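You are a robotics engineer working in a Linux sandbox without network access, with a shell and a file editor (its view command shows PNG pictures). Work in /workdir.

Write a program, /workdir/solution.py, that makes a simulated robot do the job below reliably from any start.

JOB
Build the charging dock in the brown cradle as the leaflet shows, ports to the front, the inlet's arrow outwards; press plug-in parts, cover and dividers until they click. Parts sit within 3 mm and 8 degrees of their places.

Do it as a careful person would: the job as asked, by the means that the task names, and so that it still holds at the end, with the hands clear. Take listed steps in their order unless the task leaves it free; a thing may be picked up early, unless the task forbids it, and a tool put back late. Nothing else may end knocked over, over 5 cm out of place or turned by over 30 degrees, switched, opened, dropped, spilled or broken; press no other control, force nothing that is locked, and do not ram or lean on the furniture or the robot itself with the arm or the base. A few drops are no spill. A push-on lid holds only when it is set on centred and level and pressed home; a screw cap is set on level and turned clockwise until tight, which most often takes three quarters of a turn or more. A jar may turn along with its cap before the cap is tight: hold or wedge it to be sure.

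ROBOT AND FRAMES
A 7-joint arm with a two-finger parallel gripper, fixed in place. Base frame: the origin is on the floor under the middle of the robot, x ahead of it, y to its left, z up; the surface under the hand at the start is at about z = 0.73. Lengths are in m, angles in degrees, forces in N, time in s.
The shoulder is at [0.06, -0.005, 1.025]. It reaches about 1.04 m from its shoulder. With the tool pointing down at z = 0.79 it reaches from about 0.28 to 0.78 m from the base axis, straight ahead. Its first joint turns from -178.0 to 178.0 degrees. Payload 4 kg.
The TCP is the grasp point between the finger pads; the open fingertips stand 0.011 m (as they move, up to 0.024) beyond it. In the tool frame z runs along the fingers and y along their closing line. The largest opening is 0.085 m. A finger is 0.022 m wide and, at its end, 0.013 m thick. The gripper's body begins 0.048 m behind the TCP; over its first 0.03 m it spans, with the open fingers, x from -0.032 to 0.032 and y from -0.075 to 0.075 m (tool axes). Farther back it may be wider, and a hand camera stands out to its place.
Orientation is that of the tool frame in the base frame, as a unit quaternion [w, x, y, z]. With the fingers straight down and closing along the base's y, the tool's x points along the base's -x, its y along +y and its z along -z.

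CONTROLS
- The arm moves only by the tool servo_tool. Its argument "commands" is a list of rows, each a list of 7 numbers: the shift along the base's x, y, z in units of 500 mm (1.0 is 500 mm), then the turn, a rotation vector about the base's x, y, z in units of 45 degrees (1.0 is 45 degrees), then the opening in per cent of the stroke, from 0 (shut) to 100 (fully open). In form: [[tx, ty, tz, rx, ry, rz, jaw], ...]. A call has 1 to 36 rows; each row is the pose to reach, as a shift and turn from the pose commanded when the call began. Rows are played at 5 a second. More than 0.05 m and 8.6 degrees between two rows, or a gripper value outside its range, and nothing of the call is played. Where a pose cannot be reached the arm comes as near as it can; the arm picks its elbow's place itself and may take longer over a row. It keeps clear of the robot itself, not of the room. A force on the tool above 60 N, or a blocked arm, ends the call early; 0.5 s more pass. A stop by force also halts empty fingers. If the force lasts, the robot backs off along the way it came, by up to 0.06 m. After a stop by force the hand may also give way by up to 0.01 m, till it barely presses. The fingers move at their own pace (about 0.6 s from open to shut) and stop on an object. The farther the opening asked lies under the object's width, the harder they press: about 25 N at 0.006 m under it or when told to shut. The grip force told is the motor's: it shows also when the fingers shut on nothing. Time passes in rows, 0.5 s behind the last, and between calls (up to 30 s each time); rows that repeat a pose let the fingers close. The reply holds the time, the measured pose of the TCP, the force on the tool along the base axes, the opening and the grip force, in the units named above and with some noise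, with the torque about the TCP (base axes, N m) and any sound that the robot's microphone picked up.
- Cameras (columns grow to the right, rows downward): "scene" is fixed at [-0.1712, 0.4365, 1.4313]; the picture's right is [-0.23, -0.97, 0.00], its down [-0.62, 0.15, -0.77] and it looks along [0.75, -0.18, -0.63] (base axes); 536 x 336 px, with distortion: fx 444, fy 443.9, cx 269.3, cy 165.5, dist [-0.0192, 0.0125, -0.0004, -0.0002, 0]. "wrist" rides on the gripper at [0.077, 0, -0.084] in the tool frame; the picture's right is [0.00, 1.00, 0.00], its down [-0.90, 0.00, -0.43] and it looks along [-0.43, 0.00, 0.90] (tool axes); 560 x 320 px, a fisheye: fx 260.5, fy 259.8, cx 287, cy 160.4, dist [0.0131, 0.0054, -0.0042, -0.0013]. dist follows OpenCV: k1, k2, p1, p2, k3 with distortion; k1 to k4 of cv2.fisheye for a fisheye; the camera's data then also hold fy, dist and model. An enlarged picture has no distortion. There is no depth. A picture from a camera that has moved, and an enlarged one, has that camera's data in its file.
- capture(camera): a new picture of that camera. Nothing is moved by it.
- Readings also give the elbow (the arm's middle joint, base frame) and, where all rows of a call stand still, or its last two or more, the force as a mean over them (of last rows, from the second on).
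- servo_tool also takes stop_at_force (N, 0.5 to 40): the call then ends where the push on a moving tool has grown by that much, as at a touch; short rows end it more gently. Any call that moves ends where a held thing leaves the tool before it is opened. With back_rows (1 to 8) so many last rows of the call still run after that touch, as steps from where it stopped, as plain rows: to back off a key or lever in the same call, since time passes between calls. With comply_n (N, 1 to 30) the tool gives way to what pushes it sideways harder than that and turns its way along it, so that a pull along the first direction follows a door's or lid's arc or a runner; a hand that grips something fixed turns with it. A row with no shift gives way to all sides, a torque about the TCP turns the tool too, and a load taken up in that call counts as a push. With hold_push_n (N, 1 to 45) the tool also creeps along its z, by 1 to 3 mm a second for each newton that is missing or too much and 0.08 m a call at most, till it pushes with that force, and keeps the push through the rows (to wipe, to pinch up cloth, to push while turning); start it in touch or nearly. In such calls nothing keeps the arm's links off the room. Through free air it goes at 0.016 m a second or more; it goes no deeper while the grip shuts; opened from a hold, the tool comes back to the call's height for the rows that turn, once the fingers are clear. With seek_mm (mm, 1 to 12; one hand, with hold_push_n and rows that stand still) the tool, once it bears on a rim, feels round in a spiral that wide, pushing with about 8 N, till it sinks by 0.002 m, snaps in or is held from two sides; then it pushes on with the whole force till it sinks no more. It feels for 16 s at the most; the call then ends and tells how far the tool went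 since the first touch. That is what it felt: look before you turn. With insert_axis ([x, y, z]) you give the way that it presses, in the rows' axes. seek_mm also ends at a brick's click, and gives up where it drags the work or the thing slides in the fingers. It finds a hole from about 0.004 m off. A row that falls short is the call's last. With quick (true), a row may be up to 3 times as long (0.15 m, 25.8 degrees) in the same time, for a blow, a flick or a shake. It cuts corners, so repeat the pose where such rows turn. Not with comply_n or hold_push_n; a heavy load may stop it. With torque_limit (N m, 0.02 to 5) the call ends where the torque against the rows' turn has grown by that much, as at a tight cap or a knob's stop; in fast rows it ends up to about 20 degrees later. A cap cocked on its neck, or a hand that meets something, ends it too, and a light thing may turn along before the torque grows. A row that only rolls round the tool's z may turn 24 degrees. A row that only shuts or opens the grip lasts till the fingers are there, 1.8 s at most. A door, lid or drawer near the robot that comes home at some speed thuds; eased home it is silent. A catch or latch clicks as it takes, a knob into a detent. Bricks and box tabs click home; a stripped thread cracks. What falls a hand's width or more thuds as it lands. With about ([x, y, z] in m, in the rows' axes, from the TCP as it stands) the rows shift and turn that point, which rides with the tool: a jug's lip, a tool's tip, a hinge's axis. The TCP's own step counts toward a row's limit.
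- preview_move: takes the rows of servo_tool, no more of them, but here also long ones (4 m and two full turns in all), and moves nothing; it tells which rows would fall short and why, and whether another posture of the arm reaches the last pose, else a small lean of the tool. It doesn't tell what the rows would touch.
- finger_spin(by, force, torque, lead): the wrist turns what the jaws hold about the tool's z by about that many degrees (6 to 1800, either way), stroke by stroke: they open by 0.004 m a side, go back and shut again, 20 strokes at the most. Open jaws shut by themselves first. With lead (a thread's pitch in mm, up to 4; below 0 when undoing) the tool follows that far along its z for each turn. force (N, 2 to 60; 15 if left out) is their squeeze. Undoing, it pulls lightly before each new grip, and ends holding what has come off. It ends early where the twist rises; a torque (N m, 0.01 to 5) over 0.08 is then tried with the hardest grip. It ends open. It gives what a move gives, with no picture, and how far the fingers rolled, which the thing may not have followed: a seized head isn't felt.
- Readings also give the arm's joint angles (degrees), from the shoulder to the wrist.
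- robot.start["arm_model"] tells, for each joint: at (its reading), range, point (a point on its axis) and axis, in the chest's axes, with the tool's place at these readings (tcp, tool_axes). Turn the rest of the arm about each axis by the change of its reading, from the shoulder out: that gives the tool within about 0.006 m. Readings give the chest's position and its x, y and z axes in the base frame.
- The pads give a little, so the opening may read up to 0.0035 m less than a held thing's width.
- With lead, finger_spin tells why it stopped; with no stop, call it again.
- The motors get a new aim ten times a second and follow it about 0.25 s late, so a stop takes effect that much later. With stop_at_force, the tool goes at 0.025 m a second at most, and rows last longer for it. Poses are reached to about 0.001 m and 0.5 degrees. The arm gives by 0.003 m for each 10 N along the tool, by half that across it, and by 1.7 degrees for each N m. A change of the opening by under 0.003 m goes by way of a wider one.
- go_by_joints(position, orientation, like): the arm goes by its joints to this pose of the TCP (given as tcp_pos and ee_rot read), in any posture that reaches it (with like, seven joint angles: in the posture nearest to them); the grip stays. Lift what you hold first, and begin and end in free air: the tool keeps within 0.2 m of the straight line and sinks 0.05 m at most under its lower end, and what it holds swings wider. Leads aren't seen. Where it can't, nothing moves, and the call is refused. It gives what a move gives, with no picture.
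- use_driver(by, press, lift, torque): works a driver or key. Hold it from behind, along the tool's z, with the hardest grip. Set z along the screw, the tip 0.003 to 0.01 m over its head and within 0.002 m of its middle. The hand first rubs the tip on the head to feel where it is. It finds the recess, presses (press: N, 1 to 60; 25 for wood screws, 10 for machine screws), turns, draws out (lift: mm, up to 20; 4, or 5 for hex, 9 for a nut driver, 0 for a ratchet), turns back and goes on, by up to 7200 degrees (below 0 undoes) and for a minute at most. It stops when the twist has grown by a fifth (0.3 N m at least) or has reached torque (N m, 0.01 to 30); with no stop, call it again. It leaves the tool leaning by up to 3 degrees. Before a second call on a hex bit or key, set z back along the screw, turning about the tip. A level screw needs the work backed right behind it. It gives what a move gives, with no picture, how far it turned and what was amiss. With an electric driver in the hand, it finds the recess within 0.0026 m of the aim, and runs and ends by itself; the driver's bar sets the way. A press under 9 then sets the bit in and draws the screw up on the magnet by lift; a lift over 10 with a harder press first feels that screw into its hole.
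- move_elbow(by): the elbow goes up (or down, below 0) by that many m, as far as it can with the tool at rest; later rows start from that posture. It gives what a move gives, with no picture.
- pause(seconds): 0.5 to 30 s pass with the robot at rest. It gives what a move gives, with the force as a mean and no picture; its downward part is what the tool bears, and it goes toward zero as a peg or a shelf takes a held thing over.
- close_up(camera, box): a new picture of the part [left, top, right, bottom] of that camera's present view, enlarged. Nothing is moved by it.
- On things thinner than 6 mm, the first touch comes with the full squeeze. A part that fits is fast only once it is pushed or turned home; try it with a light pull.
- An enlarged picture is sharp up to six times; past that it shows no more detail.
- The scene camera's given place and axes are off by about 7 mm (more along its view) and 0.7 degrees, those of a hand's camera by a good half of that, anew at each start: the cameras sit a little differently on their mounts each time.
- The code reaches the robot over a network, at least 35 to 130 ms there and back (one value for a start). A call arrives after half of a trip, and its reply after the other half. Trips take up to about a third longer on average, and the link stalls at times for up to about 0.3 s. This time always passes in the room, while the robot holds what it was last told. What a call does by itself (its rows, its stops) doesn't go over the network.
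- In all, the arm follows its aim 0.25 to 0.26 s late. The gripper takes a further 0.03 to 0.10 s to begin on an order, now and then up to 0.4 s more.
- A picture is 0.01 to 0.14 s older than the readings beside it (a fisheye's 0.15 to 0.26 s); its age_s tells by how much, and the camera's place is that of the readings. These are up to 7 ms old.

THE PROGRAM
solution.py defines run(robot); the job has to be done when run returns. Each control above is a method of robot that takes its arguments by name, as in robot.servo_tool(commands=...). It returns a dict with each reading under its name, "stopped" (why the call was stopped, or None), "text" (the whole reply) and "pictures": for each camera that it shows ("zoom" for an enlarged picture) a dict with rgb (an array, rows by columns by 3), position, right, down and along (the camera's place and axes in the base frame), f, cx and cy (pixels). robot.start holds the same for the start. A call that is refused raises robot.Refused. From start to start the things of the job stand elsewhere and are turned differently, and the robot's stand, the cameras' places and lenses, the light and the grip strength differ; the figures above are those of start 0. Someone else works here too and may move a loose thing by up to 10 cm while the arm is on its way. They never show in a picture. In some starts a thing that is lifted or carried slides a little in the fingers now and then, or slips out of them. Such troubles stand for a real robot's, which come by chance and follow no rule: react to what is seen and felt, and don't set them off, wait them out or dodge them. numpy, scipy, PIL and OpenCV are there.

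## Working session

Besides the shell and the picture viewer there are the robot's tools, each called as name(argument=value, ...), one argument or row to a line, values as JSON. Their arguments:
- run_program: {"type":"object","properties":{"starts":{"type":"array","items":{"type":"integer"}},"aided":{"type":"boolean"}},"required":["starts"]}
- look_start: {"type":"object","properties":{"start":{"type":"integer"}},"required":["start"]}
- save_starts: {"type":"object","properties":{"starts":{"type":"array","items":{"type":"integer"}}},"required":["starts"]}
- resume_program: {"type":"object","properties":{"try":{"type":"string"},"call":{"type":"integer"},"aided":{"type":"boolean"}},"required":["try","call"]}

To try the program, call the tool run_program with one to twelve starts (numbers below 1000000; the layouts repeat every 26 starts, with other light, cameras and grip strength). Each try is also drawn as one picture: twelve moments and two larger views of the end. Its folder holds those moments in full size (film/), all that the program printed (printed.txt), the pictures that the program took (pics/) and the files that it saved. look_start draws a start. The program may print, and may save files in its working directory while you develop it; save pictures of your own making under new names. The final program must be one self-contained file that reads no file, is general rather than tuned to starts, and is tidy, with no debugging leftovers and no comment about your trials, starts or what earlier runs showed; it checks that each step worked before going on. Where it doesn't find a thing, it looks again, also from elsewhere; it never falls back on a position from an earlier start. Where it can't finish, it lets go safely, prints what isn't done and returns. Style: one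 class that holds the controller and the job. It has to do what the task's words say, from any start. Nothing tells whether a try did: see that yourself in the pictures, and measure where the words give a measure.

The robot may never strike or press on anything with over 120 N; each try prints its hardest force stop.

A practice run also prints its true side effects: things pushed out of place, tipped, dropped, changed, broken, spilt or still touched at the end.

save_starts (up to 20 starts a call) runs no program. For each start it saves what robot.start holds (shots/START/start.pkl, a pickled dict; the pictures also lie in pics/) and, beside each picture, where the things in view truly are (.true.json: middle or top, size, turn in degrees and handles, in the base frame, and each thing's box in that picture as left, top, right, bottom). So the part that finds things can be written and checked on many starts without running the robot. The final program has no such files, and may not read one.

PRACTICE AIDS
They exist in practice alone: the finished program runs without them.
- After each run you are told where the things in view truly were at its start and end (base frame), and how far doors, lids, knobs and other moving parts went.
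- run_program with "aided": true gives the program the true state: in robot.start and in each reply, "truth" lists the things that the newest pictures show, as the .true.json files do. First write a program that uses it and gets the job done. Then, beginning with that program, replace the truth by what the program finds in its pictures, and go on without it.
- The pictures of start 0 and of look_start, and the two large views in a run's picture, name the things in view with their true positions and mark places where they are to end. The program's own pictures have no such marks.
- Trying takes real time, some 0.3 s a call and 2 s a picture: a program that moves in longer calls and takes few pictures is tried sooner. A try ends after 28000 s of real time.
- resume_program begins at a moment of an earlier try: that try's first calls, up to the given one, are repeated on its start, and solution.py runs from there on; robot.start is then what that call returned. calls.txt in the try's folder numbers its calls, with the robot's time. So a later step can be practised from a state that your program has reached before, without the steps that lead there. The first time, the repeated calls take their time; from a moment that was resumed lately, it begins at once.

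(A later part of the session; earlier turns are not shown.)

```bash
cd /workdir; wc -l src/*; cat src/60_job.py
```

```text
   143 src/10_geom.py
   120 src/15_arm.py
    69 src/20_shapes.py
   146 src/25_models.py
   175 src/30_edges.py
   376 src/35_find.py
   134 src/40_grips.py
   518 src/60_job.py
   378 src/70_handle.py
  2059 total


# ---------------------------------------------------------------- the controller and the job

REGRIP = 5.0
RAKE_LIFT = 30.0


class Trouble(Exception):
    """A step did not go as planned; it may be tried anew."""


class OutOfSight(Trouble):
    """The hand's camera cannot be brought to see a place."""


class DockBuilder:
    """Finds the parts, plans a grip for each and builds the dock in the leaflet's order. Units: mm, degrees, N."""

    def __init__(self, robot):
        self.robot = robot
        model = robot.start['arm_model']
        shoulder = np.add(robot.start['chest position'], (*model['point'][0][:2], model['point'][1][2]))
        self.arm = Record(shoulder=1000 * shoulder, limits=np.array(model['range']))
        self.lens = robot.start['pictures']['wrist']
        self.mount = CAMERA_ON_TOOL
        self.opening = STROKE
        self.bench = None
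        self.things = [Record(kind=kind, shape=SHAPES[kind], pose=None, last=None, seat=None, searches=0, laid=False, failed=[])
                       for kind in [*BY_CRADLE, *(step.kind for step in STEPS)]]
        self.held = None
        self.unseen = NO_BOXES
        self.clicks = 0
        self.surveyed = []
        self.searched = []
        self.mirages = {}
        self.note(robot.start)
        self.aim = self.tool

    # ------------------------------------------------------------ moving

    def note(self, reply):
        """Takes in the readings of a reply."""
        w, x, y, z = reply['ee_rot']
        self.tool = pose(1000 * np.array(reply['tcp_pos']), Rotation.from_quat([x, y, z, w]).as_matrix())
        self.joints = np.array(reply['joint angles'], float)
        self.width = 1000 * reply['width']
        self.reply = self.listen(reply)
        return reply

    def listen(self, reply):
        """Keeps count of the parts that have snapped home and not popped out again."""
        sounds = reply.get('text', '').partition('heard:')[2].partition('\n')[0]
        self.clicks += sounds.count('snap') - sounds.count('pop')
        return reply

    def play(self, shift, spin, shares, **options):
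        """Plays rows that are shares of a shift and a turn, and keeps track of the commanded pose."""
        row = np.concatenate([np.divide(shift, 500), np.divide(spin, 45)])
        commands = [[*(share * row).tolist(), 100 * self.opening / STROKE] for share in shares]
        reply = self.note(self.robot.servo_tool(commands=commands, **options))
        gone = self.tool[:3, 3] - self.aim[:3, 3]
        share = gone @ shift / (np.dot(shift, shift) + 1e-9) if reply['stopped'] else 1
        self.aim = pose(self.aim[:3, 3] + share * np.array(shift), rotation(share * np.array(spin)) @ self.aim[:3, :3])
        astray = np.linalg.norm(self.aim[:3, 3] - self.tool[:3, 3]) > 2.5 + 0.4 * np.linalg.norm(reply['ft_force'])
        if astray or 'now the measured' in reply['text']:
            self.aim = self.tool
        return not reply['stopped']

    def move(self, goal, speed=60, **options):
        """Goes straight to a pose, easing in at the end; returns whether nothing stopped it."""
        shift, spin = goal[:3, 3] - self.aim[:3, 3], rotation_vector(goal[:3, :3] @ self.aim[:3, :3].T)
        count = int(np.clip(np.ceil(max(np.linalg.norm(shift) / (0.2 * speed), np.linalg.norm(spin) / 5)), 1, 34))
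        return self.play(shift, spin, [(i + 0.8) / count for i in range(count)] + [1], **options)

    def feel(self, goal, force, speed):
        """Goes straight towards a pose till the tool meets this force; returns whether it got there."""
        return self.move(goal, speed, stop_at_force=force)

    def rise(self, height, speed=60, **options):
        return self.move(shifted(self.aim, (0, 0, height)), speed, **options)

    def settle(self):
        self.note(self.robot.pause(seconds=0.5))

    def set_opening(self, opening):
        self.opening = float(np.clip(opening, 0, STROKE))
        self.play(np.zeros(3), np.zeros(3), [0])

    def obstacles(self, *but):
        """The boxes of the furniture and of all things that are not in the hand, leaving out some."""
        return np.vstack([placed(np.vstack([TABLE, FURNITURE]), self.bench), self.unseen, self.boxes_of_things(*but)])

    def boxes_of_things(self, *but):
        return np.vstack([NO_BOXES] + [placed(t.shape.boxes, t.pose) for t in self.things
                                       if t.pose is not None and not any(t is o for o in (self.held, *but))])

    def load(self):
        """The boxes of the hand with what it holds, in the tool's frame."""
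        boxes = hand_boxes(self.width)
        return boxes if self.held is None else np.vstack([boxes, placed(self.held.shape.boxes, self.held.in_hand)])

    def path(self, first, second, count):
        """So many stops, each a pose with its joint angles, on the way by the joints from one stop to another."""
        errors = [T[:3, 3] - tool_at(self.arm, q)[:3, 3] for T, q in (first, second)]
        return [(shifted(tool_at(self.arm, q), error), q)
                for error, q in zip(np.linspace(*errors, count), np.linspace(first[1], second[1], count))]

    def overhang(self, T):
        """How far a pose lies outside the part of the table where a falling part could be picked up again."""
        point, (low, high) = apply(inverse(self.bench), T[:3, 3])[:2], np.transpose(WORK_AREA)
        return max((low + 45 - point).max(), (point - high + 45).max(), 0)

    def route(self, goal, joints, over_table):
        """The stops of a clear way by the joints to a pose; None if there is none."""
        load, around = self.load(), self.obstacles()
        leeway = max(self.overhang(self.tool), self.overhang(goal)) + 10 if over_table else np.inf

        def clear(first, second):
            sweep = np.abs(second[1] - first[1]).max()
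            for T, _ in self.path(first, second, int(sweep / 3) + 4)[1:]:
                away = min(length(T[:3, 3] - end[:3, 3]) + 2 * angle_between(T, end) for end in (self.tool, goal))
                if self.overhang(T) > leeway or gap(placed(load, T), around, 45) < min(12 + sweep / 4, 40, away / 4):
                    return False
            return True

        def legs(first, second):
            stops = self.path(first, second, 13)
            points = np.array([T[:3, 3] for T, _ in stops])
            swing = length(points - np.linspace(points[0], points[-1], 13)).max()
            if swing < 150 and points[:, 2].min() > points[[0, -1], 2].min() - 25:
                return [second]
            return legs(first, stops[6]) + legs(stops[6], second)

        def stop(q):
            q = np.clip(q, self.arm.limits[:, 0] + 4, self.arm.limits[:, 1] - 4)
            return tool_at(self.arm, q), q

        ends, E, ways = (self.joints, joints), np.eye(7), [[]]
        for by, joint in itertools.product((6, 12, 20, 30), (3, 5)):
            lifted = [q + by * (E[joint] * np.sign(q[joint]) - E[1]) for q in np.linspace(*ends, 11)]
            ways += [[stop(lifted[i]) for i in chosen] for chosen in ((5,), (1,), (9,), (0, 10))]
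        for shoulder, elbow in ((40, 60), (30, 70), (30, 90), (15, 100), (0, 110)):
            ways.append([stop(np.array([q[0], shoulder, 0, elbow, *q[4:]])) for q in ends])
        for way in ways:
            pairs = list(itertools.pairwise([(self.tool, self.joints), *way, (goal, joints)]))
            if all(clear(*pair) for pair in pairs):
                return [leg for pair in pairs for leg in legs(*pair)]
        return None

    def swing(self, goal, joints):
        """Goes by the joints to a pose, or by rows along that way where this is refused; returns whether it got there."""
        x, y, z, w = Rotation.from_matrix(goal[:3, :3]).as_quat().tolist()
        try:
            self.note(self.robot.go_by_joints(position=(goal[:3, 3] / 1000).tolist(), orientation=[w, x, y, z], like=joints.tolist()))
            self.aim = self.tool if self.reply['stopped'] else pose(goal[:3, 3], self.tool[:3, :3])
        except self.robot.Refused:
            trace('refused', self.joints, joints.round(), goal[:3, 3].round())
            stops = self.path((self.tool, self.joints), (goal, joints), int(np.abs(joints - self.joints).max() / 25) + 2)
            for T in [T for T, _ in stops[1:-1]] + [goal]:
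                if not self.move(T, 120) or length(T[:3, 3] - self.tool[:3, 3]) > 10:
                    break
        if self.reply['stopped']:
            stopped = self.reply['stopped']
            self.rise(15)
            raise Trouble('the arm was stopped on its way: ' + stopped)
        return length(goal[:3, 3] - self.tool[:3, 3]) < 5 and angle_between(goal, self.tool) < 3

    def travel(self, goal, then=()):
        """Goes to a pose through free air, in a posture that also suits the poses that follow it."""
        q, strain = postures(self.arm, [goal, *then], 0)
        jumps = np.abs(np.diff(q, axis=0)).max(2).sum(0) if len(then) else 0
        cost = strain.max(0) + np.abs(q[0] - self.joints).max(1) / 150 + jumps / 60
        cost = np.where(np.isfinite(cost), cost, 100 + strain[0])
        choices = [q[0, i] for i in np.argsort(cost)[:4] if np.isfinite(cost[i])]
        for attempt in range(self.held is None, 3):
            higher = shifted(self.aim, (0, 0, 60))
            if attempt == 2 and choices and higher[2, 3] < TABLE_HEIGHT + 300 and np.isfinite(strain_of(self.arm, higher)):
                self.feel(higher, 10, 60)
            for joints in choices:
                legs = self.route(goal, joints, over_table=attempt == 0)
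                if legs and all(self.swing(*leg) for leg in legs):
                    return
        raise Trouble('there is no clear way for the arm')

    # ------------------------------------------------------------ looking

    def snap(self, point, size):
        """An enlarged picture from the hand, of a field of about this size round a point."""
        local = apply(inverse(self.tool @ self.mount), point)
        distance, lens = np.linalg.norm(local), self.lens
        middle = (lens['cx'], lens['cy']) + lens['f'] * np.arccos(local[2] / distance) * unit(local[:2])
        limit = np.array(lens['rgb'].shape[1::-1])
        half = np.clip(lens['f'] * np.arctan(size / 2 / distance), 40, limit.min() / 2)
        middle = np.clip(middle, half, limit - half)
        picture = self.robot.close_up(camera='wrist', box=[*map(float, middle - half), *map(float, middle + half)])
        picture = self.listen(picture)['pictures']['zoom']
        tool = pose(self.tool[:3, 3], camera_of(picture)[:3, :3] @ CAMERA_ON_TOOL[:3, :3].T)
        hand = grown(finger_boxes(self.width), 1.0 if self.held else 3.0)
        view = make_view(picture['rgb'], tool @ self.mount, picture['f'], picture['cx'], picture['cy'], distance,
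                         placed(hand, inverse(self.mount)))
        view.tool = tool
        return view

    def look(self, points, size, distance, slant=20, unlike=(), but=(), room=20, across=None):
        """Goes to where the hand's camera has a clear view of some points, unlike other views, and takes a picture.

        across is a direction that the view should have, either way round.
        """
        points = np.reshape(points, (-1, 3))
        middle, load, around = points.mean(0), self.load(), self.obstacles(*but)
        options = np.array(list(itertools.product(range(0, 360, 20), (3, 15, 27, 40, 52), (8, 20), (1, 1.3))))
        tools = np.array([outlook(middle, h, s, distance * far, up) for h, s, up, far in options])
        eyes = tools[:, :3, :3] @ CAMERA_ON_TOOL[:3, 3] + tools[:, :3, 3]
        q, strain = postures(self.arm, tools)
        cost = (strain + np.abs(q - self.joints).max(2) / 100).min(1)
        cost += np.abs(options[:, 1] - slant) / 15 + options[:, 2] / 20 + 4 * options[:, 3]
        if across is not None:
            cost += 15 * np.maximum(0.6 - np.abs(unit(eyes - middle) @ across), 0)
        for view in unlike:
            apart = np.degrees(np.arccos(np.clip(unit(eyes - middle) @ unit(view.camera[:3, 3] - middle), -1, 1)))
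            turned = np.array([angle_between(T, view.tool) for T in tools])
            cost += np.maximum(40 - apart, 0) / 4 + np.maximum(80 - turned, 0) / (30 if size > 200 else 100)
        usable = []
        for i in np.argsort(cost):
            if np.isinf(cost[i]) or len(usable) > 2 and cost[i] > sorted(usable)[2][0]:
                break
            if gap(placed(load, tools[i]), self.obstacles(), room + 1) > room:
                usable.append((cost[i] + 8 * hidden(points, eyes[i], around).mean(), i))
        for _, i in sorted(usable)[:3]:
            try:
                self.travel(tools[i])
                self.settle()
                return self.snap(middle, size)
            except Trouble as trouble:
                print('Looking from elsewhere:', trouble)
        raise OutOfSight('there is no place to look from')

    def find_bench(self):
        """The cradle's rough pose, from the fixed camera."""
        rows, columns = self.robot.start['pictures']['scene']['rgb'].shape[:2]
        picture = self.robot.close_up(camera='scene', box=[0, 0, columns, rows])['pictures']['zoom']
        views = [make_view(picture['rgb'], camera_of(picture), picture['f'], picture['cx'], picture['cy'], 1000)]
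        seeds = peaks(views, 'brown', level_grid(np.eye(4), (-900, 1000), (-1000, 1000), TABLE_HEIGHT, 8), [12], 70)
        starts = [flat(x, y, TABLE_HEIGHT, yaw) for x, y, _ in seeds[:5] for yaw in range(0, 360, 20)]
        best = climb(BENCH, starts, views, (30, 15, 8, 4), 1) if starts else None
        return best[0] if starts and likeness(BENCH, best, views, 3)[0] > 0.85 else None

    def survey(self):
        """Pictures of the whole work area, each part of it from two sides that differ from those of the last time."""
        middles = apply(self.bench, STATIONS) + (0, 0, 10)
        views = [[view] for view in self.surveyed] or [[] for _ in STATIONS]
        order = range(len(STATIONS))
        for i, slant in [(i, 10) for i in order] + [(i, 33) for i in order[::-1]]:
            views[i].append(self.look(middles[i], 280, 260, slant, views[i], room=40))
        self.surveyed = [Record(camera=v[-1].camera, tool=v[-1].tool) for v in views]
        return [view for pair in views for view in pair[-2:]]

    # ------------------------------------------------------------ knowing where things are

    def all_of(self, *kinds):
        return [thing for thing in self.things if thing.kind in kinds]

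    def one(self, kind):
        return self.all_of(kind)[0]

    def loose(self, *kinds):
        return [thing for thing in self.all_of(*kinds or COUNTS) if not thing.seat]

    def seek(self, kind, count, views, area, *but, guesses=()):
        """Up to count things of a kind in views of an area, apart from the known ones; guesses are poses that they may be near."""
< truncated lines 283-292 >
...= self.boxes_of_things(*but, *(t for t in self.things if t.kind != kind))
        return search(kind, count, [masked(view, alike) for view in views], area, world)

    def find_workplace(self):
        """Finds the cradle, the tray and the leaflet, calibrates the hand's camera on them and takes stock."""
        self.bench = self.find_bench()
        if self.bench is None:
            raise Trouble('the cradle was not found')
        cradle, tray, leaflet = map(self.one, BY_CRADLE)
        for thing in (cradle, tray, leaflet):
            thing.pose = self.bench @ BY_CRADLE[thing.kind]
        self.unseen = placed(span(*WORK_AREA, (0, 65)), self.bench)
        views = self.survey()
        views.append(self.look(apply(tray.pose, (0, 20, 14)), 240, 250, slant=52, room=25))
        for thing in (cradle, tray):
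            thing.pose = climb(thing.shape, nearby(thing.shape, thing.pose, views), views, (5, 2.5), 1)[0]
        for reach in (8, 5, 8, 5):
            self.mount = calibrate([cradle, tray], views, self.mount, (reach, 0.75 * reach, 3.5, 3, 2, 1.2, 0.8))
            borne_out = min(support(t.shape, t.pose, views_of(t.shape, t.pose, views)) for t in (cradle, tray))
            trace('calibrated', differ(CAMERA_ON_TOOL, self.mount), '%.2f' % borne_out)
            if reach < 8 and borne_out > 0.65:
                break
        if borne_out < 0.55:
            raise Trouble("the hand's camera could not be calibrated")
        self.bench, self.unseen = cradle.pose, NO_BOXES
        guesses = nearby(leaflet.shape, self.bench @ BY_CRADLE['leaflet'], views)
        leaflet.pose = best_fit(leaflet.shape, guesses, views, NO_BOXES, LEVEL, (5, 3, 1.5))[1]
        if not self.take_stock(views):
            self.take_stock(self.survey())

    def find_tray(self, views):
        """Brings the tray's pose up to date, if these pictures show it."""
        tray = self.one('tray')
        near, screens = views_of(tray.shape, tray.pose, views), self.boxes_of_things(tray)
        found = [best_fit(tray.shape, [tray.pose], near, screens, LEVEL, (4, 2, 1.2, 0.7))]
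        if found[0][0] < 0.7:
            found += self.seek('tray', 1, views, level_grid(self.bench, *WORK_AREA, 0, 6), tray, *self.loose())
        trace('tray', *['%.2f %s' % (score, differ(tray.pose, T)) for score, T in found])
        score, T = max(found, key=lambda f: f[0])
        tray.pose = T if score > 0.5 else tray.pose

    def take_stock(self, views, area=None):
        """Checks the loose things against pictures of the work area or a part of it, and looks there for the missing ones.

        Returns whether all of these were made out well.
        """
        area, tray, scores = level_grid(self.bench, *WORK_AREA, 0, 3) if area is None else area, self.one('tray'), [1]
        if plumb(area[::8, ::8].reshape(-1, 3), placed(tray.shape.boxes, tray.pose)).sum() > 12:
            self.find_tray(views)
        for thing in self.loose():
            if thing.pose is not None and within(area, apply(thing.pose, thing.shape.middle)):
                near = views_of(thing.shape, thing.pose, views)
                if len(near) > 1:
                    score, thing.last = best_fit(thing.shape, [thing.pose], near, self.boxes_of_things(thing), STANDING)
                    thing.pose = thing.last if score > 0.66 else None
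        for kind in COUNTS:
            missing = [thing for thing in self.loose(kind) if thing.pose is None]
            guesses = [thing.last for thing in missing if thing.last is not None]
            for score, T in self.seek(kind, len(missing), views, area, guesses=guesses) if missing else ():
                trace('found', kind, '%.2f' % score, apply(inverse(self.bench) @ T, SHAPES[kind].middle).round(), T[2, :3])
                if score > 0.47:
                    apart = [999 if thing.last is None else length((thing.last - T)[:3, 3]) for thing in missing]
                    missing.pop(int(np.argmin(apart))).pose = T
                    scores.append(score)
            scores += [0] * len(missing)
        return min(scores) > 0.6

    def search_near(self, thing):
        """Takes stock within a hand's length of where a thing was last."""
        x, y, _ = apply(inverse(self.bench) @ thing.last, thing.shape.middle)
        point, views = apply(self.bench, (*np.clip((x, y), *np.transpose(WORK_AREA) + [[60], [-60]]), 0)), []
        for slant in (10, 30, 30):
            views.append(self.look(point + (0, 0, 15), 330, 280, slant, views + self.searched, room=40))
        self.searched = [Record(camera=view.camera, tool=view.tool) for view in views[1:2]]
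        reach = 130 + thing.shape.size.max() / 2
        self.take_stock(views, level_grid(flat(*point), *[(-reach, reach)] * 2, 0, 3))

    def locate(self, thing):
        """Makes sure of a loose thing's pose, searching farther and farther if it is gone; returns close pictures of it."""
        views = thing.pose is not None and self.inspect(thing)
        for wide in (False, True):
            if views:
                break
            if thing.pose is not None:
                print(f'The {thing.kind} is not where it was; looking round.')
                thing.pose, thing.last, thing.laid = None, thing.pose, False
            if wide:
                self.take_stock(self.survey())
            elif thing.last is not None:
                self.search_near(thing)
            views = thing.pose is not None and self.inspect(thing)
        if not views:
            thing.pose = None
            raise Trouble(f'the {thing.kind} was not found')
        thing.searches = 0
        return views

    def inspect(self, thing):
        """Looks closely at a loose thing till its pose is sure; returns the pictures, or None if it is not there."""
        shape, views = thing.shape, []
        size, distance = (1.25 * shape.size[0], 240) if thing.kind in LARGE else (60 + shape.size.max(), 180)
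        sided = thing.kind not in EITHER_WAY
        for slant in (15, 38, 38, 27):
            points = apply(thing.pose, shape.middle + 0.45 * shape.size * SIGNS)
            across = thing.pose[:3, TELLING_AXES[thing.kind]] if views and thing.kind in TELLING_AXES else None
            try:
                views.append(self.look(points, size, distance, slant, views, [thing], across=across))
            except OutOfSight:
                break
            if len(views) < 2:
                continue
            area = level_grid(flat(*points.mean(0)[:2], self.bench[2, 3]), *[(-size / 3, size / 3)] * 2, 0, 2)
            screens = self.obstacles(thing)[1:]
            found = self.seek(thing.kind, 1, views, area, thing, guesses=[thing.pose])
            score, T = max(found + [best_fit(shape, [thing.pose], views, screens, odds=lambda T: 0.97)], key=lambda f: f[0])
            if score < 0.3 + 0.2 * (len(views) > 2):
                trace('inspect', thing.kind, '%.2f' % score)
                break
            if score > 0.5:
                thing.pose, sure = T, not sided or lead(thing.kind, T, views, screens) > 0.05
                trace('inspect', thing.kind, '%.2f lead %.2f' % (score, lead(thing.kind, T, views, screens)))
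                if score > (0.69, 0.64, 0.55)[len(views) - 2] and (sure or len(views) == 4 and thing.kind not in LARGE):
                    return views
        self.mirages.setdefault(thing.kind, []).append(apply(thing.pose, shape.middle))
        return None

    # ------------------------------------------------------------ planning

    def places_for(self, seats, kind, turned):
        """The seats of a kind that are free, as places; with turned, each of them either way round."""
        places = []
        for seat, yaw in itertools.product([s for s in seats if s.kind == kind], (0, 180) if turned else (0,)):
            host = self.one(seat.host)
            places.append(Record(host=host, seat=seat, local=seat.pose @ flat(0, 0, 0, yaw), steady=True))
            places[-1].pose = host.pose @ places[-1].local
        return places

    def free_stands(self, thing):
        """Slots of the tray in which a thing can be stood, the roomiest first."""
        places, others = self.places_for(STANDS, thing.kind, True), self.boxes_of_things(thing, self.one('tray'))
        room = [gap(placed(thing.shape.boxes, p.pose), others, 22) for p in places]
        return [places[i] for i in np.argsort(np.negative(room), kind='stable') if room[i] > 8][:8]

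    def attitudes(self, thing, as_it_is):
        """The ways up in which a thing may be let go on the table, each with whether it will stay so."""
        R = thing.pose[:3, :3]
        steady = FACES_DOWN[3:5] if thing.kind in PLATES else FACES_DOWN[thing.kind in BLADED:]
        steady = np.unique([max(steady, key=lambda U: U[2] @ R[2])] + steady[:thing.kind not in LARGE + PLATES], axis=0)
        unsteady = [R] * as_it_is + ([pointing(0, 0) @ thing.in_hand[:3, :3]] if as_it_is and thing is self.held else [])
        if thing.kind in LARGE and as_it_is:
            hinge, lean = unit(np.cross(R[:, 2], (0, 0, 1))), tilt_of(thing.pose)
            unsteady = [rotation(max(lean - left, 0) * hinge) @ R for left in (0, 20, 38)]
        if thing.kind in PLATES and abs(R[2, 0]) < 0.8:
            hinge, lean = unit(np.cross(R[:, 0], (0, 0, 1))), np.degrees(np.arcsin(R[2, 0]))
            unsteady = unsteady[1:] + [rotation((35 * side - lean) * hinge) @ R for side in SIDES]
        return [(U, True) for U in steady if not as_it_is] + [(U, False) for U in unsteady]

    def free_spots(self, thing, as_it_is):
        """Batch after batch of places on the bare table where a thing can be laid, as it is or else on a steady face."""
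        shape, others = thing.shape, self.obstacles(thing)[1:]
        grid = level_grid(self.bench, (-335, 320), (-205, 150), 0, 10).reshape(-1, 3)
        for radius, first_yaw in ((540, 0), (660, 22), (600, 11), (450, 34)):
            awkward, places = np.abs(length((grid - self.arm.shoulder)[:, :2]) - radius) / 60, []
            awkward += np.maximum(-150 - apply(inverse(self.bench), grid)[:, 1], 0) / 30
            fresh = np.ones(len(grid), bool)
            for (R, steady), yaw in itertools.product(self.attitudes(thing, as_it_is), range(first_yaw, 360, 45)):
                T = flat(0, 0, 0, yaw) @ resting(shape, R)
                room = gaps(placed(box(shape.middle, shape.size), T) + np.pad(grid, ((0, 0), (0, 12))), others, 50)
                best = np.argmax(room / 6 - awkward)
                if room[best] > 10:
                    places.append(Record(host=None, seat=None, pose=shifted(T, grid[best]), steady=steady))
                    fresh &= length(grid - grid[best]) > 60
            grid = grid[fresh] if fresh.any() else grid
            yield places

    def plan(self, thing, goals, grips):
        """The first move on the best way of bringing a thing to one of some places; without any, of putting it aside."""
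        around = self.obstacles(thing)
        weakness = grips.weakness + sum(4 * (np.abs(grips.tools - T)[:, :3] / (0.3, 0.3, 0.3, 6) < 1).all((1, 2)) for T in thing.failed)

        def rate(place, among=True):
            place.costs, place.margins, place.joints = grip_costs(self.arm, grips, place.pose, around, among)
            if place.seat and place.seat.clicks:
                place.costs += 6 * (1 + (place.pose @ grips.tools)[:, 2, 2])
            return place

        def best_move(start, places):
            moves = [Record(cost=np.inf)]
            for place in places:
                costs = start.costs + weakness + np.abs(place.joints - start.joints).max(1) / 150 + place.costs + place.rest
                i = costs.argmin()
                moves.append(Record(cost=costs[i], place=place, grip=grips.tools[i], width=grips.widths[i], rough=grips.rough,
                                    margins=(start.margins[i], place.margins[i]), risk=(start.costs + weakness)[i]))
            return min(moves, key=lambda move: move.cost)

        start = Record(pose=thing.pose, seat=None, costs=np.zeros(1), margins=np.zeros(1), joints=self.joints)
        if thing is not self.held and np.isinf(rate(start).costs).all():
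            return None
        for goal in goals:
            rate(goal).rest = 4 * REGRIP * (np.abs(grips.tools[:, 0, 2]) > 0.3) * (thing.kind in PLATES)
        places, move = list(goals), best_move(start, goals)
        batches = itertools.chain([[] if grips.rough else self.free_stands(thing)], self.free_spots(thing, grips.rough))
        for enough in (2, 3.7, 6, 8, 12):
            if move.cost < enough * REGRIP:
                break
            onward = [place for place in places if place.steady]
            for place in next(batches):
                rate(place, True if goals and place.steady else np.isfinite(start.costs))
                if goals and place.steady:
                    place.rest = REGRIP + best_move(place, onward).cost
                else:
                    place.rest = REGRIP * (10 if goals else 3 if not place.steady else 1 + (abs(place.pose[2, 2]) < 0.9))
                places.append(place)
            move = best_move(start, places)
        return move if np.isfinite(move.cost) else None

    def plan_raking(self, thing):
        """The hand's first and last pose for raking a thing to where it has more room and is nearer to the arm."""
        around, strokes = self.obstacles(thing), []
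        for heading in range(0, 360, 15):
            way = turn(2, heading)[:, 0]
            stops = [shifted(thing.pose, distance * way + (0, 0, 2)) for distance in range(0, 101, 10)]
            rooms = np.array([gap(placed(thing.shape.boxes, T), around[1:], 40) for T in stops])
            far = np.array([abs(length((T[:3, 3] - self.arm.shoulder)[:2]) - 540) / 40 + self.overhang(T) / 10 for T in stops])
            merits = np.where(np.minimum.accumulate(rooms) < min(rooms[0], 2) - 0.5, -np.inf, rooms / 6 - far)
            if merits.argmax() > 1:
                strokes.append((merits.max(), 10 * merits.argmax() * way))
        for _, stroke in sorted(strokes, key=lambda found: -found[0])[:10]:
            tools, costs = rake_starts(thing.shape, thing.pose, unit(stroke))
            for shift in (np.zeros(3), (0, 0, RAKE_LIFT), stroke / 2, stroke, stroke + (0, 0, 2 * RAKE_LIFT)):
                for some in np.array_split(np.arange(len(tools)), len(tools) // 2000 + 1) if len(tools) else ():
                    room = room_for(pose(shift) @ tools[some], np.zeros(len(some)), 0, around)
                    costs[some] += strain_of(self.arm, pose(shift) @ tools[some]) / 5 + np.where(room > 1, 3 / np.maximum(room, 1), np.inf)
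                best = np.argsort(costs)[:min(500, np.isfinite(costs).sum())]
                tools, costs = tools[best], costs[best]
            if len(tools):
                return tools[0], shifted(tools[0], stroke)
        return None
```

```bash
cd /workdir; cat src/70_handle.py
```

```text
    # ------------------------------------------------------------ handling

    def confirm(self, thing, views):
        """Looks at a thing from over it, sharpens its pose and returns whether it is still there."""
        shape, screens = thing.shape, self.obstacles(thing)[1:]
        self.settle()
        view = self.snap(apply(thing.pose, shape.middle), 60 + shape.size.max())
        score, T = best_fit(shape, [thing.pose], [view], screens, (1, 1, 0.5, 1, 1, 3))
        trace('hover', thing.kind, 'verdict %.2f' % score, 'change', differ(thing.pose, T, at=shape.middle), 'view', view.number)
        if score < 0.45 or np.linalg.norm(apply(T, shape.middle) - apply(thing.pose, shape.middle)) > 2:
            return False
        T = fit(shape, thing.pose, views + [view], screens, (1.2, 0.7))
        if angle_between(T, levelled(shape, T)) < 2.5:
            T = fit(shape, levelled(shape, T), views + [view], screens, (0.7,), (levelled(shape, T), np.eye(3), (2, 2, 2, 0.1, 0.1, 3)))
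        thing.pose = T
        return True

    def let_go(self, opening):
        """Opens the fingers and draws them away."""
        self.set_opening(opening)
        self.held = None
        self.move(drawn_back(self.aim), 40)
        self.rise(18)

    def pick(self, thing, move, views):
        """Grips a thing as planned and lifts it."""
        opening = move.width + 2 * move.margins[0]
        self.set_opening(opening)
        self.travel(hovering(thing.pose @ move.grip), [thing.pose @ move.grip])
        if not self.confirm(thing, views):
            raise Trouble(f'the {thing.kind} has moved')
        goal, grazing = thing.pose @ move.grip, lies_flat(thing.kind, thing.pose)
        self.move(drawn_back(goal), 50)
        self.feel(shifted(goal, (0, 0, grazing)), 5, 20)
        if length(self.tool[:3, 3] - goal[:3, 3]) > 2 + grazing:
            self.let_go(opening)
            raise Trouble(f'the fingers met something at the {thing.kind}')
        if grazing:
            if not self.feel(shifted(goal, (0, 0, -6)), 2.5, 8):
                goal[2, 3] = self.tool[2, 3] + 0.4 - goal[2, 2] * (tip_of(move.width) - tip_of(opening))
            self.move(goal, 20)
        self.set_opening(0)
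        self.settle()
        trace('gripped', thing.kind, 'width %.1f for %.1f' % (self.width, move.width), 'off', differ(goal, self.tool))
        least = thing.shape.size.min() if move.rough else move.width
        most = max(move.width, thing.shape.size[1] * (thing.kind == 'case'))
        if not least - min(3, least / 2) < self.width < most + 1.5:
            self.let_go(opening)
            raise Trouble(f'the fingers did not close well on the {thing.kind}')
        thing.in_hand = shifted(inverse(move.grip), (inverse(self.tool) @ goal)[:3, 3] * (1, 0, 1))
        self.held, thing.width = thing, self.width
        if not self.rise(18, 25, stop_at_force=12) and self.holds():
            self.let_go(opening)
            raise Trouble(f'the {thing.kind} is stuck')
        self.rise(27)
        self.check_hold(thing)

    def holds(self):
        """Whether the held thing is still between the fingers; notes where it is, or where it fell."""
        thing = self.held
        thing.pose = self.tool @ thing.in_hand
        if self.width > 0.5 * min(thing.width, thing.shape.size.min()):
            return True
        print(f'The {thing.kind} has slipped out.')
        thing.last = shifted(thing.pose, (0, 0, self.bench[2, 3] + 30 - apply(thing.pose, thing.shape.middle)[2]))
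        self.held, thing.pose, thing.searches = None, None, 3
        return False

    def check_hold(self, thing):
        if not self.held or not self.holds():
            raise Trouble(f'the {thing.kind} is no longer in the hand')

    def refit(self, host, view):
        """Brings the pose of a thing that takes a part up to date."""
        screens = np.vstack([self.obstacles(host)[1:], placed(self.held.shape.boxes, view.tool @ self.held.in_hand)])
        play = 4 if host.kind == 'tray' else 1.5
        T = fit(host.shape, host.pose, [view], screens, (play, play / 2, 0.7, 0.7), (host.pose, np.eye(3), (play / 2, play / 2, 0.02, 0.01, 0.01, 0.4)))
        trace('refit', host.kind, differ(host.pose, T), '%.2f' % support(host.shape, T, [view], screens))
        if host.kind == 'tray' and support(host.shape, T, [view], screens) < 0.3:
            self.find_tray(self.survey())
            raise Trouble('the tray was not where it had been')
        host.pose = T
        view.items = [(host.kind, T), (self.held.kind, self.held.pose)]  #dev
        trace('slide', true_slide(self.held.kind, self.held.pose, view.tool), 'view', view.number)

    def insert(self, goal, seat, clicks):
        """Lowers the held thing into its seat, feeling for the way in; returns whether it is home, with one click more if due."""
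        bottom = 1.0 if seat.clicks else -9

        def height():
            return self.tool[2, 3] - goal[2, 3]

        def home():
            return self.clicks > clicks if seat.clicks else height() < seat.depth / 2

        def press(force):
            if self.feel(shifted(self.aim, (0, 0, -height() - 4 - 0.35 * force)), force, 8):
                self.move(shifted(self.aim, (0, 0, self.tool[2, 3] - self.aim[2, 3])), 20)

        def wriggle(force, reach):
            self.play(np.zeros(3), np.zeros(3), [0] * 3, hold_push_n=force, seek_mm=reach, insert_axis=[0, 0, -1])

        def short_by(low, high):
            return not home() and low < height() < high and self.held and self.holds()

        if self.feel(shifted(goal, (0, 0, seat.depth + 4)), 4, 25):
            press(4)
        if short_by(-9, seat.depth - 0.5):
            press(10 if seat.clicks else 7)
        if short_by(seat.depth - 1.5, seat.depth + 8):
            wriggle(8, 3)
        for force in (16, 24) if seat.clicks else (7,):
            if short_by(bottom, seat.depth - 0.5):
                press(force)
        if short_by(bottom, seat.depth + 8):
            wriggle(16 if seat.clicks else 8, 4)
        if home() and not seat.clicks and height() > 1.5:
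            press(6)
        return home()

    def stand(self, goal, seat):
        """Tries the held thing in a slot of the tray, lightly since the tray slides; returns whether it has gone in."""
        along = unit(np.cross(goal[:3, 1], (0, 0, 1)))
        offsets = sorted(itertools.product(np.arange(-6, 7) * 0.7, (0, -0.8, 0.8)), key=lambda o: abs(o[0]) + 3 * abs(o[1]))
        heights = {}

        def lower(offset):
            over = shifted(goal, offset[0] * along + offset[1] * np.cross(along, (0, 0, 1)))
            if heights:
                self.rise(seat.depth + 2.5, 30)
                self.move(shifted(over, (0, 0, self.aim[2, 3] - over[2, 3])), 30)
            elif not self.feel(shifted(over, (0, 0, seat.depth + 4)), 3, 25):
                return self.tool[2, 3] - goal[2, 3]
            self.feel(shifted(over, (0, 0, -10)), 3, 10)
            return self.tool[2, 3] - goal[2, 3]

        for offset in offsets[:23]:
            heights[offset] = lower(offset)
            best = min(heights, key=heights.get)
            if not self.holds():
                break
            if heights[best] < max(seat.depth - 1.5, max(heights.values()) - 0.6 * seat.depth):
                return best is offset or lower(best) < heights[best] + 1.5
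        return False

    def put(self, thing, move):
        """Sets the held thing down at its planned place, presses it home if it clicks there, and lets go."""
        place, seat, clicks = move.place, move.place.seat, self.clicks
        for attempt in range(3):
            goal = place.pose @ inverse(thing.in_hand)
            above = shifted(goal, (0, 0, 28 + (seat.depth if seat else 6)))
            if attempt:
                self.rise(above[2, 3] - self.aim[2, 3], 25)
            else:
                self.travel(above, [goal])
            self.settle()
            self.check_hold(thing)
            if not seat:
                self.goal = goal  #dev
                if self.feel(shifted(goal, (0, 0, 8)), 3, 25):
                    self.feel(shifted(goal, (0, 0, -10)), 3, 10)
                break
            self.refit(place.host, self.snap(apply(thing.pose, thing.shape.middle) - (0, 0, 15), 130))
            place.pose = place.host.pose @ place.local
            goal = place.pose @ inverse(thing.in_hand)
            self.goal = goal  #dev
            self.move(shifted(goal, (0, 0, self.aim[2, 3] - goal[2, 3])), 40)
            if self.stand(goal, seat) if seat.host == 'tray' else self.insert(goal, seat, clicks):
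                break
        else:
            self.rise(40, 25)
            raise Trouble(f'the {thing.kind} would not go into the {seat.host}')
        self.goal = None  #dev
        trace('put', thing.kind, differ(place.pose, self.tool @ thing.in_hand))
        self.let_go(max(thing.width, move.width) + 2 * move.margins[1])
        thing.pose, thing.laid = place.pose, not seat

    def is_seated(self, thing):
        """Looks from over a thing, and in doubt from the sides, whether it sits where it should."""
        shape, screens, size = thing.shape, self.obstacles(thing)[1:], 60 + thing.shape.size.max()
        middle = apply(thing.pose, shape.middle)
        self.settle()
        views = [self.snap(middle, size)]
        while True:
            score, T = best_fit(shape, [thing.pose], views, screens, (1, 1, 0.05, 0.1, 0.1, 1.5))
            trace('after', thing.kind, differ(thing.pose, T), '%.2f %.2f lead %.2f' % (support(shape, T, views, screens), score, lead(thing.kind, T, views, screens)), 'view', views[-1].number)
            views[-1].items = [(thing.kind, T)]  #dev
            near = np.linalg.norm(T[:3, 3] - thing.pose[:3, 3]) < 2.5 and angle_between(T, thing.pose) < 5
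            right_way = lead(thing.kind, T, views, screens) > (0.08 if thing.kind == 'inlet' else -0.05)
            if near and score > 0.35 and support(shape, T, views, screens) > 0.5 and (right_way or thing.kind in EITHER_WAY):
                thing.pose = T if thing.kind in LARGE else thing.pose
                return True
            if len(views) == 3:
                return False
            views.append(self.look(apply(thing.pose, shape.hull), size, 200, 20, views, [thing]))

    def press_on(self, thing):
        """Presses on the top of a seated thing with the shut fingers, if they can get there."""
        options = np.array(list(itertools.product(range(0, 360, 30), (0, 15, 30))))
        tools = np.array([thing.pose @ pose((0, 0, thing.shape.size[2] + 1), pointing(*o)) @ flat(0, 0, -tip_of(0)) for o in options])
        room = room_for(tools, np.zeros(len(tools)), 0, self.obstacles(thing))
        costs = np.maximum(strain_of(self.arm, tools), strain_of(self.arm, flat(0, 0, 40) @ tools)) + options[:, 1] / 10
        costs += np.where(room > 0.3, 3 / np.maximum(room, 0.3), np.inf) + 5 * np.abs(np.sin(np.radians(options[:, 0]))) * (thing.kind in PLATES)
        trace('press on', thing.kind, '%.1f' % costs.min(), options[costs.argmin()])
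        if np.isfinite(costs.min()):
            goal = tools[costs.argmin()]
            self.set_opening(0)
            self.travel(shifted(goal, (0, 0, 40)), [goal])
            self.feel(shifted(goal, (0, 0, 8)), 4, 25)
            self.feel(shifted(goal, (0, 0, -10)), 16 if thing.kind in BLADED else 8, 8)
            self.move(shifted(goal, (0, 0, 40)), 40)

    def clicks_missing(self):
        return sum(thing.seat.clicks for thing in self.things if thing.seat) - self.clicks

    def secure(self, last):
        """Presses on the seated parts, from the last one outwards, till all have clicked."""
        inside = self.one('cover').seat and 'board'
        parts = [thing for thing in self.things if thing.seat and thing.seat.clicks and thing.seat.host != inside]
        for thing in sorted(parts, key=lambda part: length(part.pose[:3, 3] - last.pose[:3, 3])):
            if self.clicks_missing() > 0:
                self.persist(self.press_on, thing, tries=1)
        if self.opening == 0:
            self.set_opening(STROKE / 2)

    def shift(self, thing, move, views):
        """Carries out a move; after a trouble with it, the same grip is shunned."""
        trace('plan', thing.kind, '>', move.place.seat and move.place.seat.host, 'rough' * move.rough, 'cost %.1f' % move.cost, 'w %.1f' % move.width, 'margins', np.array(move.margins),
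              'tilts %.0f %.0f' % tuple(180 - tilt_of(T @ move.grip) for T in (thing.pose, move.place.pose)))
        thing.failed.append(move.grip)
        thing.laid = False
        self.pick(thing, move, views)
        self.put(thing, move)
        thing.failed.pop()

    def put_aside(self):
        """Sets down whatever is still in the hand."""
        self.settle()
        if self.held and self.holds():
            thing = self.held
            grip = [(inverse(thing.in_hand), thing.width, 0)]
            move = self.plan(thing, [], grip_set(grip)) or self.plan(thing, [], grip_set(grip, rough=True))
            if move is None:
                raise Trouble(f'there is no place to put the {thing.kind} down')
            self.put(thing, move)

    # ------------------------------------------------------------ the job

    def next_move(self, thing, goals):
        """A move towards the goals, or else one that brings the thing out to where it can be gripped well."""
        if lies_flat(thing.kind, thing.pose):
            thing.pose = bedded(thing.shape, thing.pose, self.obstacles(thing))
        options = [thing.pose]
        if thing.kind == 'wall' and thing.pose[2, 2] < 0.7:
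            options.append(flipped(thing.shape, thing.pose, 0))
        moves = []
        for T in options:
            thing.pose = T
            moves.append(self.plan(thing, goals, grips_of(thing.kind)))
        move, thing.pose = min(zip(moves, options), key=lambda found: found[0].cost if found[0] else np.inf)
        if thing.kind in LARGE and move is None and tilt_of(thing.pose) > 8:
            move = self.plan(thing, [], grabs_across(thing.shape))
        if thing.kind not in LARGE and (move is None or move.risk > 2.6 * REGRIP) and not thing.laid:
            move = self.plan(thing, [], grabs_of(thing.shape, thing.pose)) or move
        return move

    def rake(self, thing, start, end):
        """Pushes a thing over the table with the shut fingers."""
        trace('rake', thing.kind, start[:3, 3].round(), end[:3, 3].round(), start[:3, 2])
        self.set_opening(0)
        self.travel(shifted(end, (0, 0, 2 * RAKE_LIFT)), [start, end])
        if self.feel(shifted(start, (0, 0, RAKE_LIFT)), 4, 25) and self.feel(start, 4, 25):
            self.feel(end, 8, 25)
            thing.pose = shifted(thing.pose, (self.tool[:3, 3] - start[:3, 3]) * (1, 1, 0))
            self.move(shifted(self.aim, 6 * unit(start[:3, 3] - end[:3, 3])), 25)
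        self.rise(RAKE_LIFT)
        self.move(shifted(end, (0, 0, 2 * RAKE_LIFT)))
        self.set_opening(STROKE / 2)
        thing.laid = False

    def make_room(self, thing):
        """Puts aside a close neighbour of a thing that cannot be gripped, or else rakes the thing out."""
        boxes = placed(thing.shape.boxes, thing.pose)
        others = [(gap(boxes, placed(t.shape.boxes, t.pose), 80), t) for t in self.loose() if t is not thing and t.pose is not None]
        stroke = self.plan_raking(thing)
        for distance, other in sorted(others, key=lambda found: found[0])[:3]:
            if distance < (25 if stroke and thing.kind not in LARGE else 80):
                views = self.locate(other)
                move = self.next_move(other, [])
                if move:
                    return self.shift(other, move, views)
        if not stroke:
            raise Trouble(f'there is no way to grip the {thing.kind}')
        return self.rake(thing, *stroke)

    def bring(self, thing, step=None):
        """Brings a thing to a step's seat, regripping it on the way if need be; without a step, puts it aside."""
        for _ in range(6):
            views = self.locate(thing)
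            goals = self.places_for([step], thing.kind, thing.kind in EITHER_WAY) if step else []
            if any(np.abs(apply(thing.pose, thing.shape.hull) - apply(g.pose, thing.shape.hull)).max() < 1.5 for g in goals):
                return
            move = self.next_move(thing, goals)
            if move is None:
                self.make_room(thing)
                continue
            self.shift(thing, move, views)
            if step is None or move.place.seat is step:
                return
        raise Trouble(f'the {thing.kind} could not be brought to its place')

    def fit_part(self, step):
        """Does one step of the leaflet."""
        self.put_aside()
        for thing in self.loose():
            if thing.searches:
                thing.searches -= 1
                self.locate(thing)
        shape = SHAPES[step.kind]
        room = placed(box(shape.middle + (0, 0, 20), shape.size + (10, 10, 40)), self.one(step.host).pose @ step.pose)
        for thing in self.loose():
            if thing.kind != step.kind and thing.pose is not None and gap(placed(thing.shape.boxes, thing.pose), room) < 0:
                self.bring(thing)

        def trouble_with(thing):
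            if thing.pose is None:
                return np.inf
            boxes = placed(thing.shape.boxes, thing.pose)
            return len(thing.failed) + tilt_of(thing.pose) / 90 - gap(boxes, self.obstacles(thing, self.one('tray'))[1:]) / 25 - 9 * (gap(boxes, room, 40) < 40)

        thing, missing = min(self.loose(step.kind), key=trouble_with), self.clicks_missing()
        self.bring(thing, step)
        if not self.is_seated(thing):
            raise Trouble(f'the {thing.kind} does not sit in its place')
        thing.seat, silent = step, step.clicks and self.clicks_missing() >= max(missing, 0)
        self.secure(thing)
        if silent and self.clicks_missing() > max(missing, 0):
            thing.seat = None
            self.bring(thing)
            raise Trouble(f'the {thing.kind} did not click')

    def persist(self, task, *arguments, tries):
        """Does a task, anew after each trouble; returns whether it was done."""
        for _ in range(tries):
            try:
                task(*arguments)
                return True
            except (Trouble, self.robot.Refused, ValueError) as trouble:
                print('Trouble:', trouble)
        return False

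    def release(self):
        """Lowers the held thing where it is till it bears on something, and lets go."""
        self.feel(shifted(self.aim, (0, 0, self.bench[2, 3] - self.aim[2, 3])), 3, 25)
        self.let_go(self.width + 12)

    def retire(self):
        """Lets go and takes the hand away from the work."""
        if not self.persist(self.put_aside, tries=2) and self.held:
            self.release()
        self.travel(min((outlook(apply(self.bench, (0, -40, 0)), heading, 15, 340, 0) for heading in range(0, 360, 30)),
                        key=lambda T: strain_of(self.arm, T)[0] + angle_between(T, self.tool) / 90))

    def build(self):
        to_do = list(STEPS)
        if self.persist(self.find_workplace, tries=3):
            while to_do and self.persist(self.fit_part, to_do[0], tries=9):
                to_do.pop(0)
            self.persist(self.retire, tries=2)
        if to_do:
            print('Not fitted: ' + ', '.join(step.kind for step in to_do))
        else:
            print('The dock is built' + (', but a part has not clicked home.' if self.clicks_missing() > 0 else '.'))


def run(robot):
    DockBuilder(robot).build()
```

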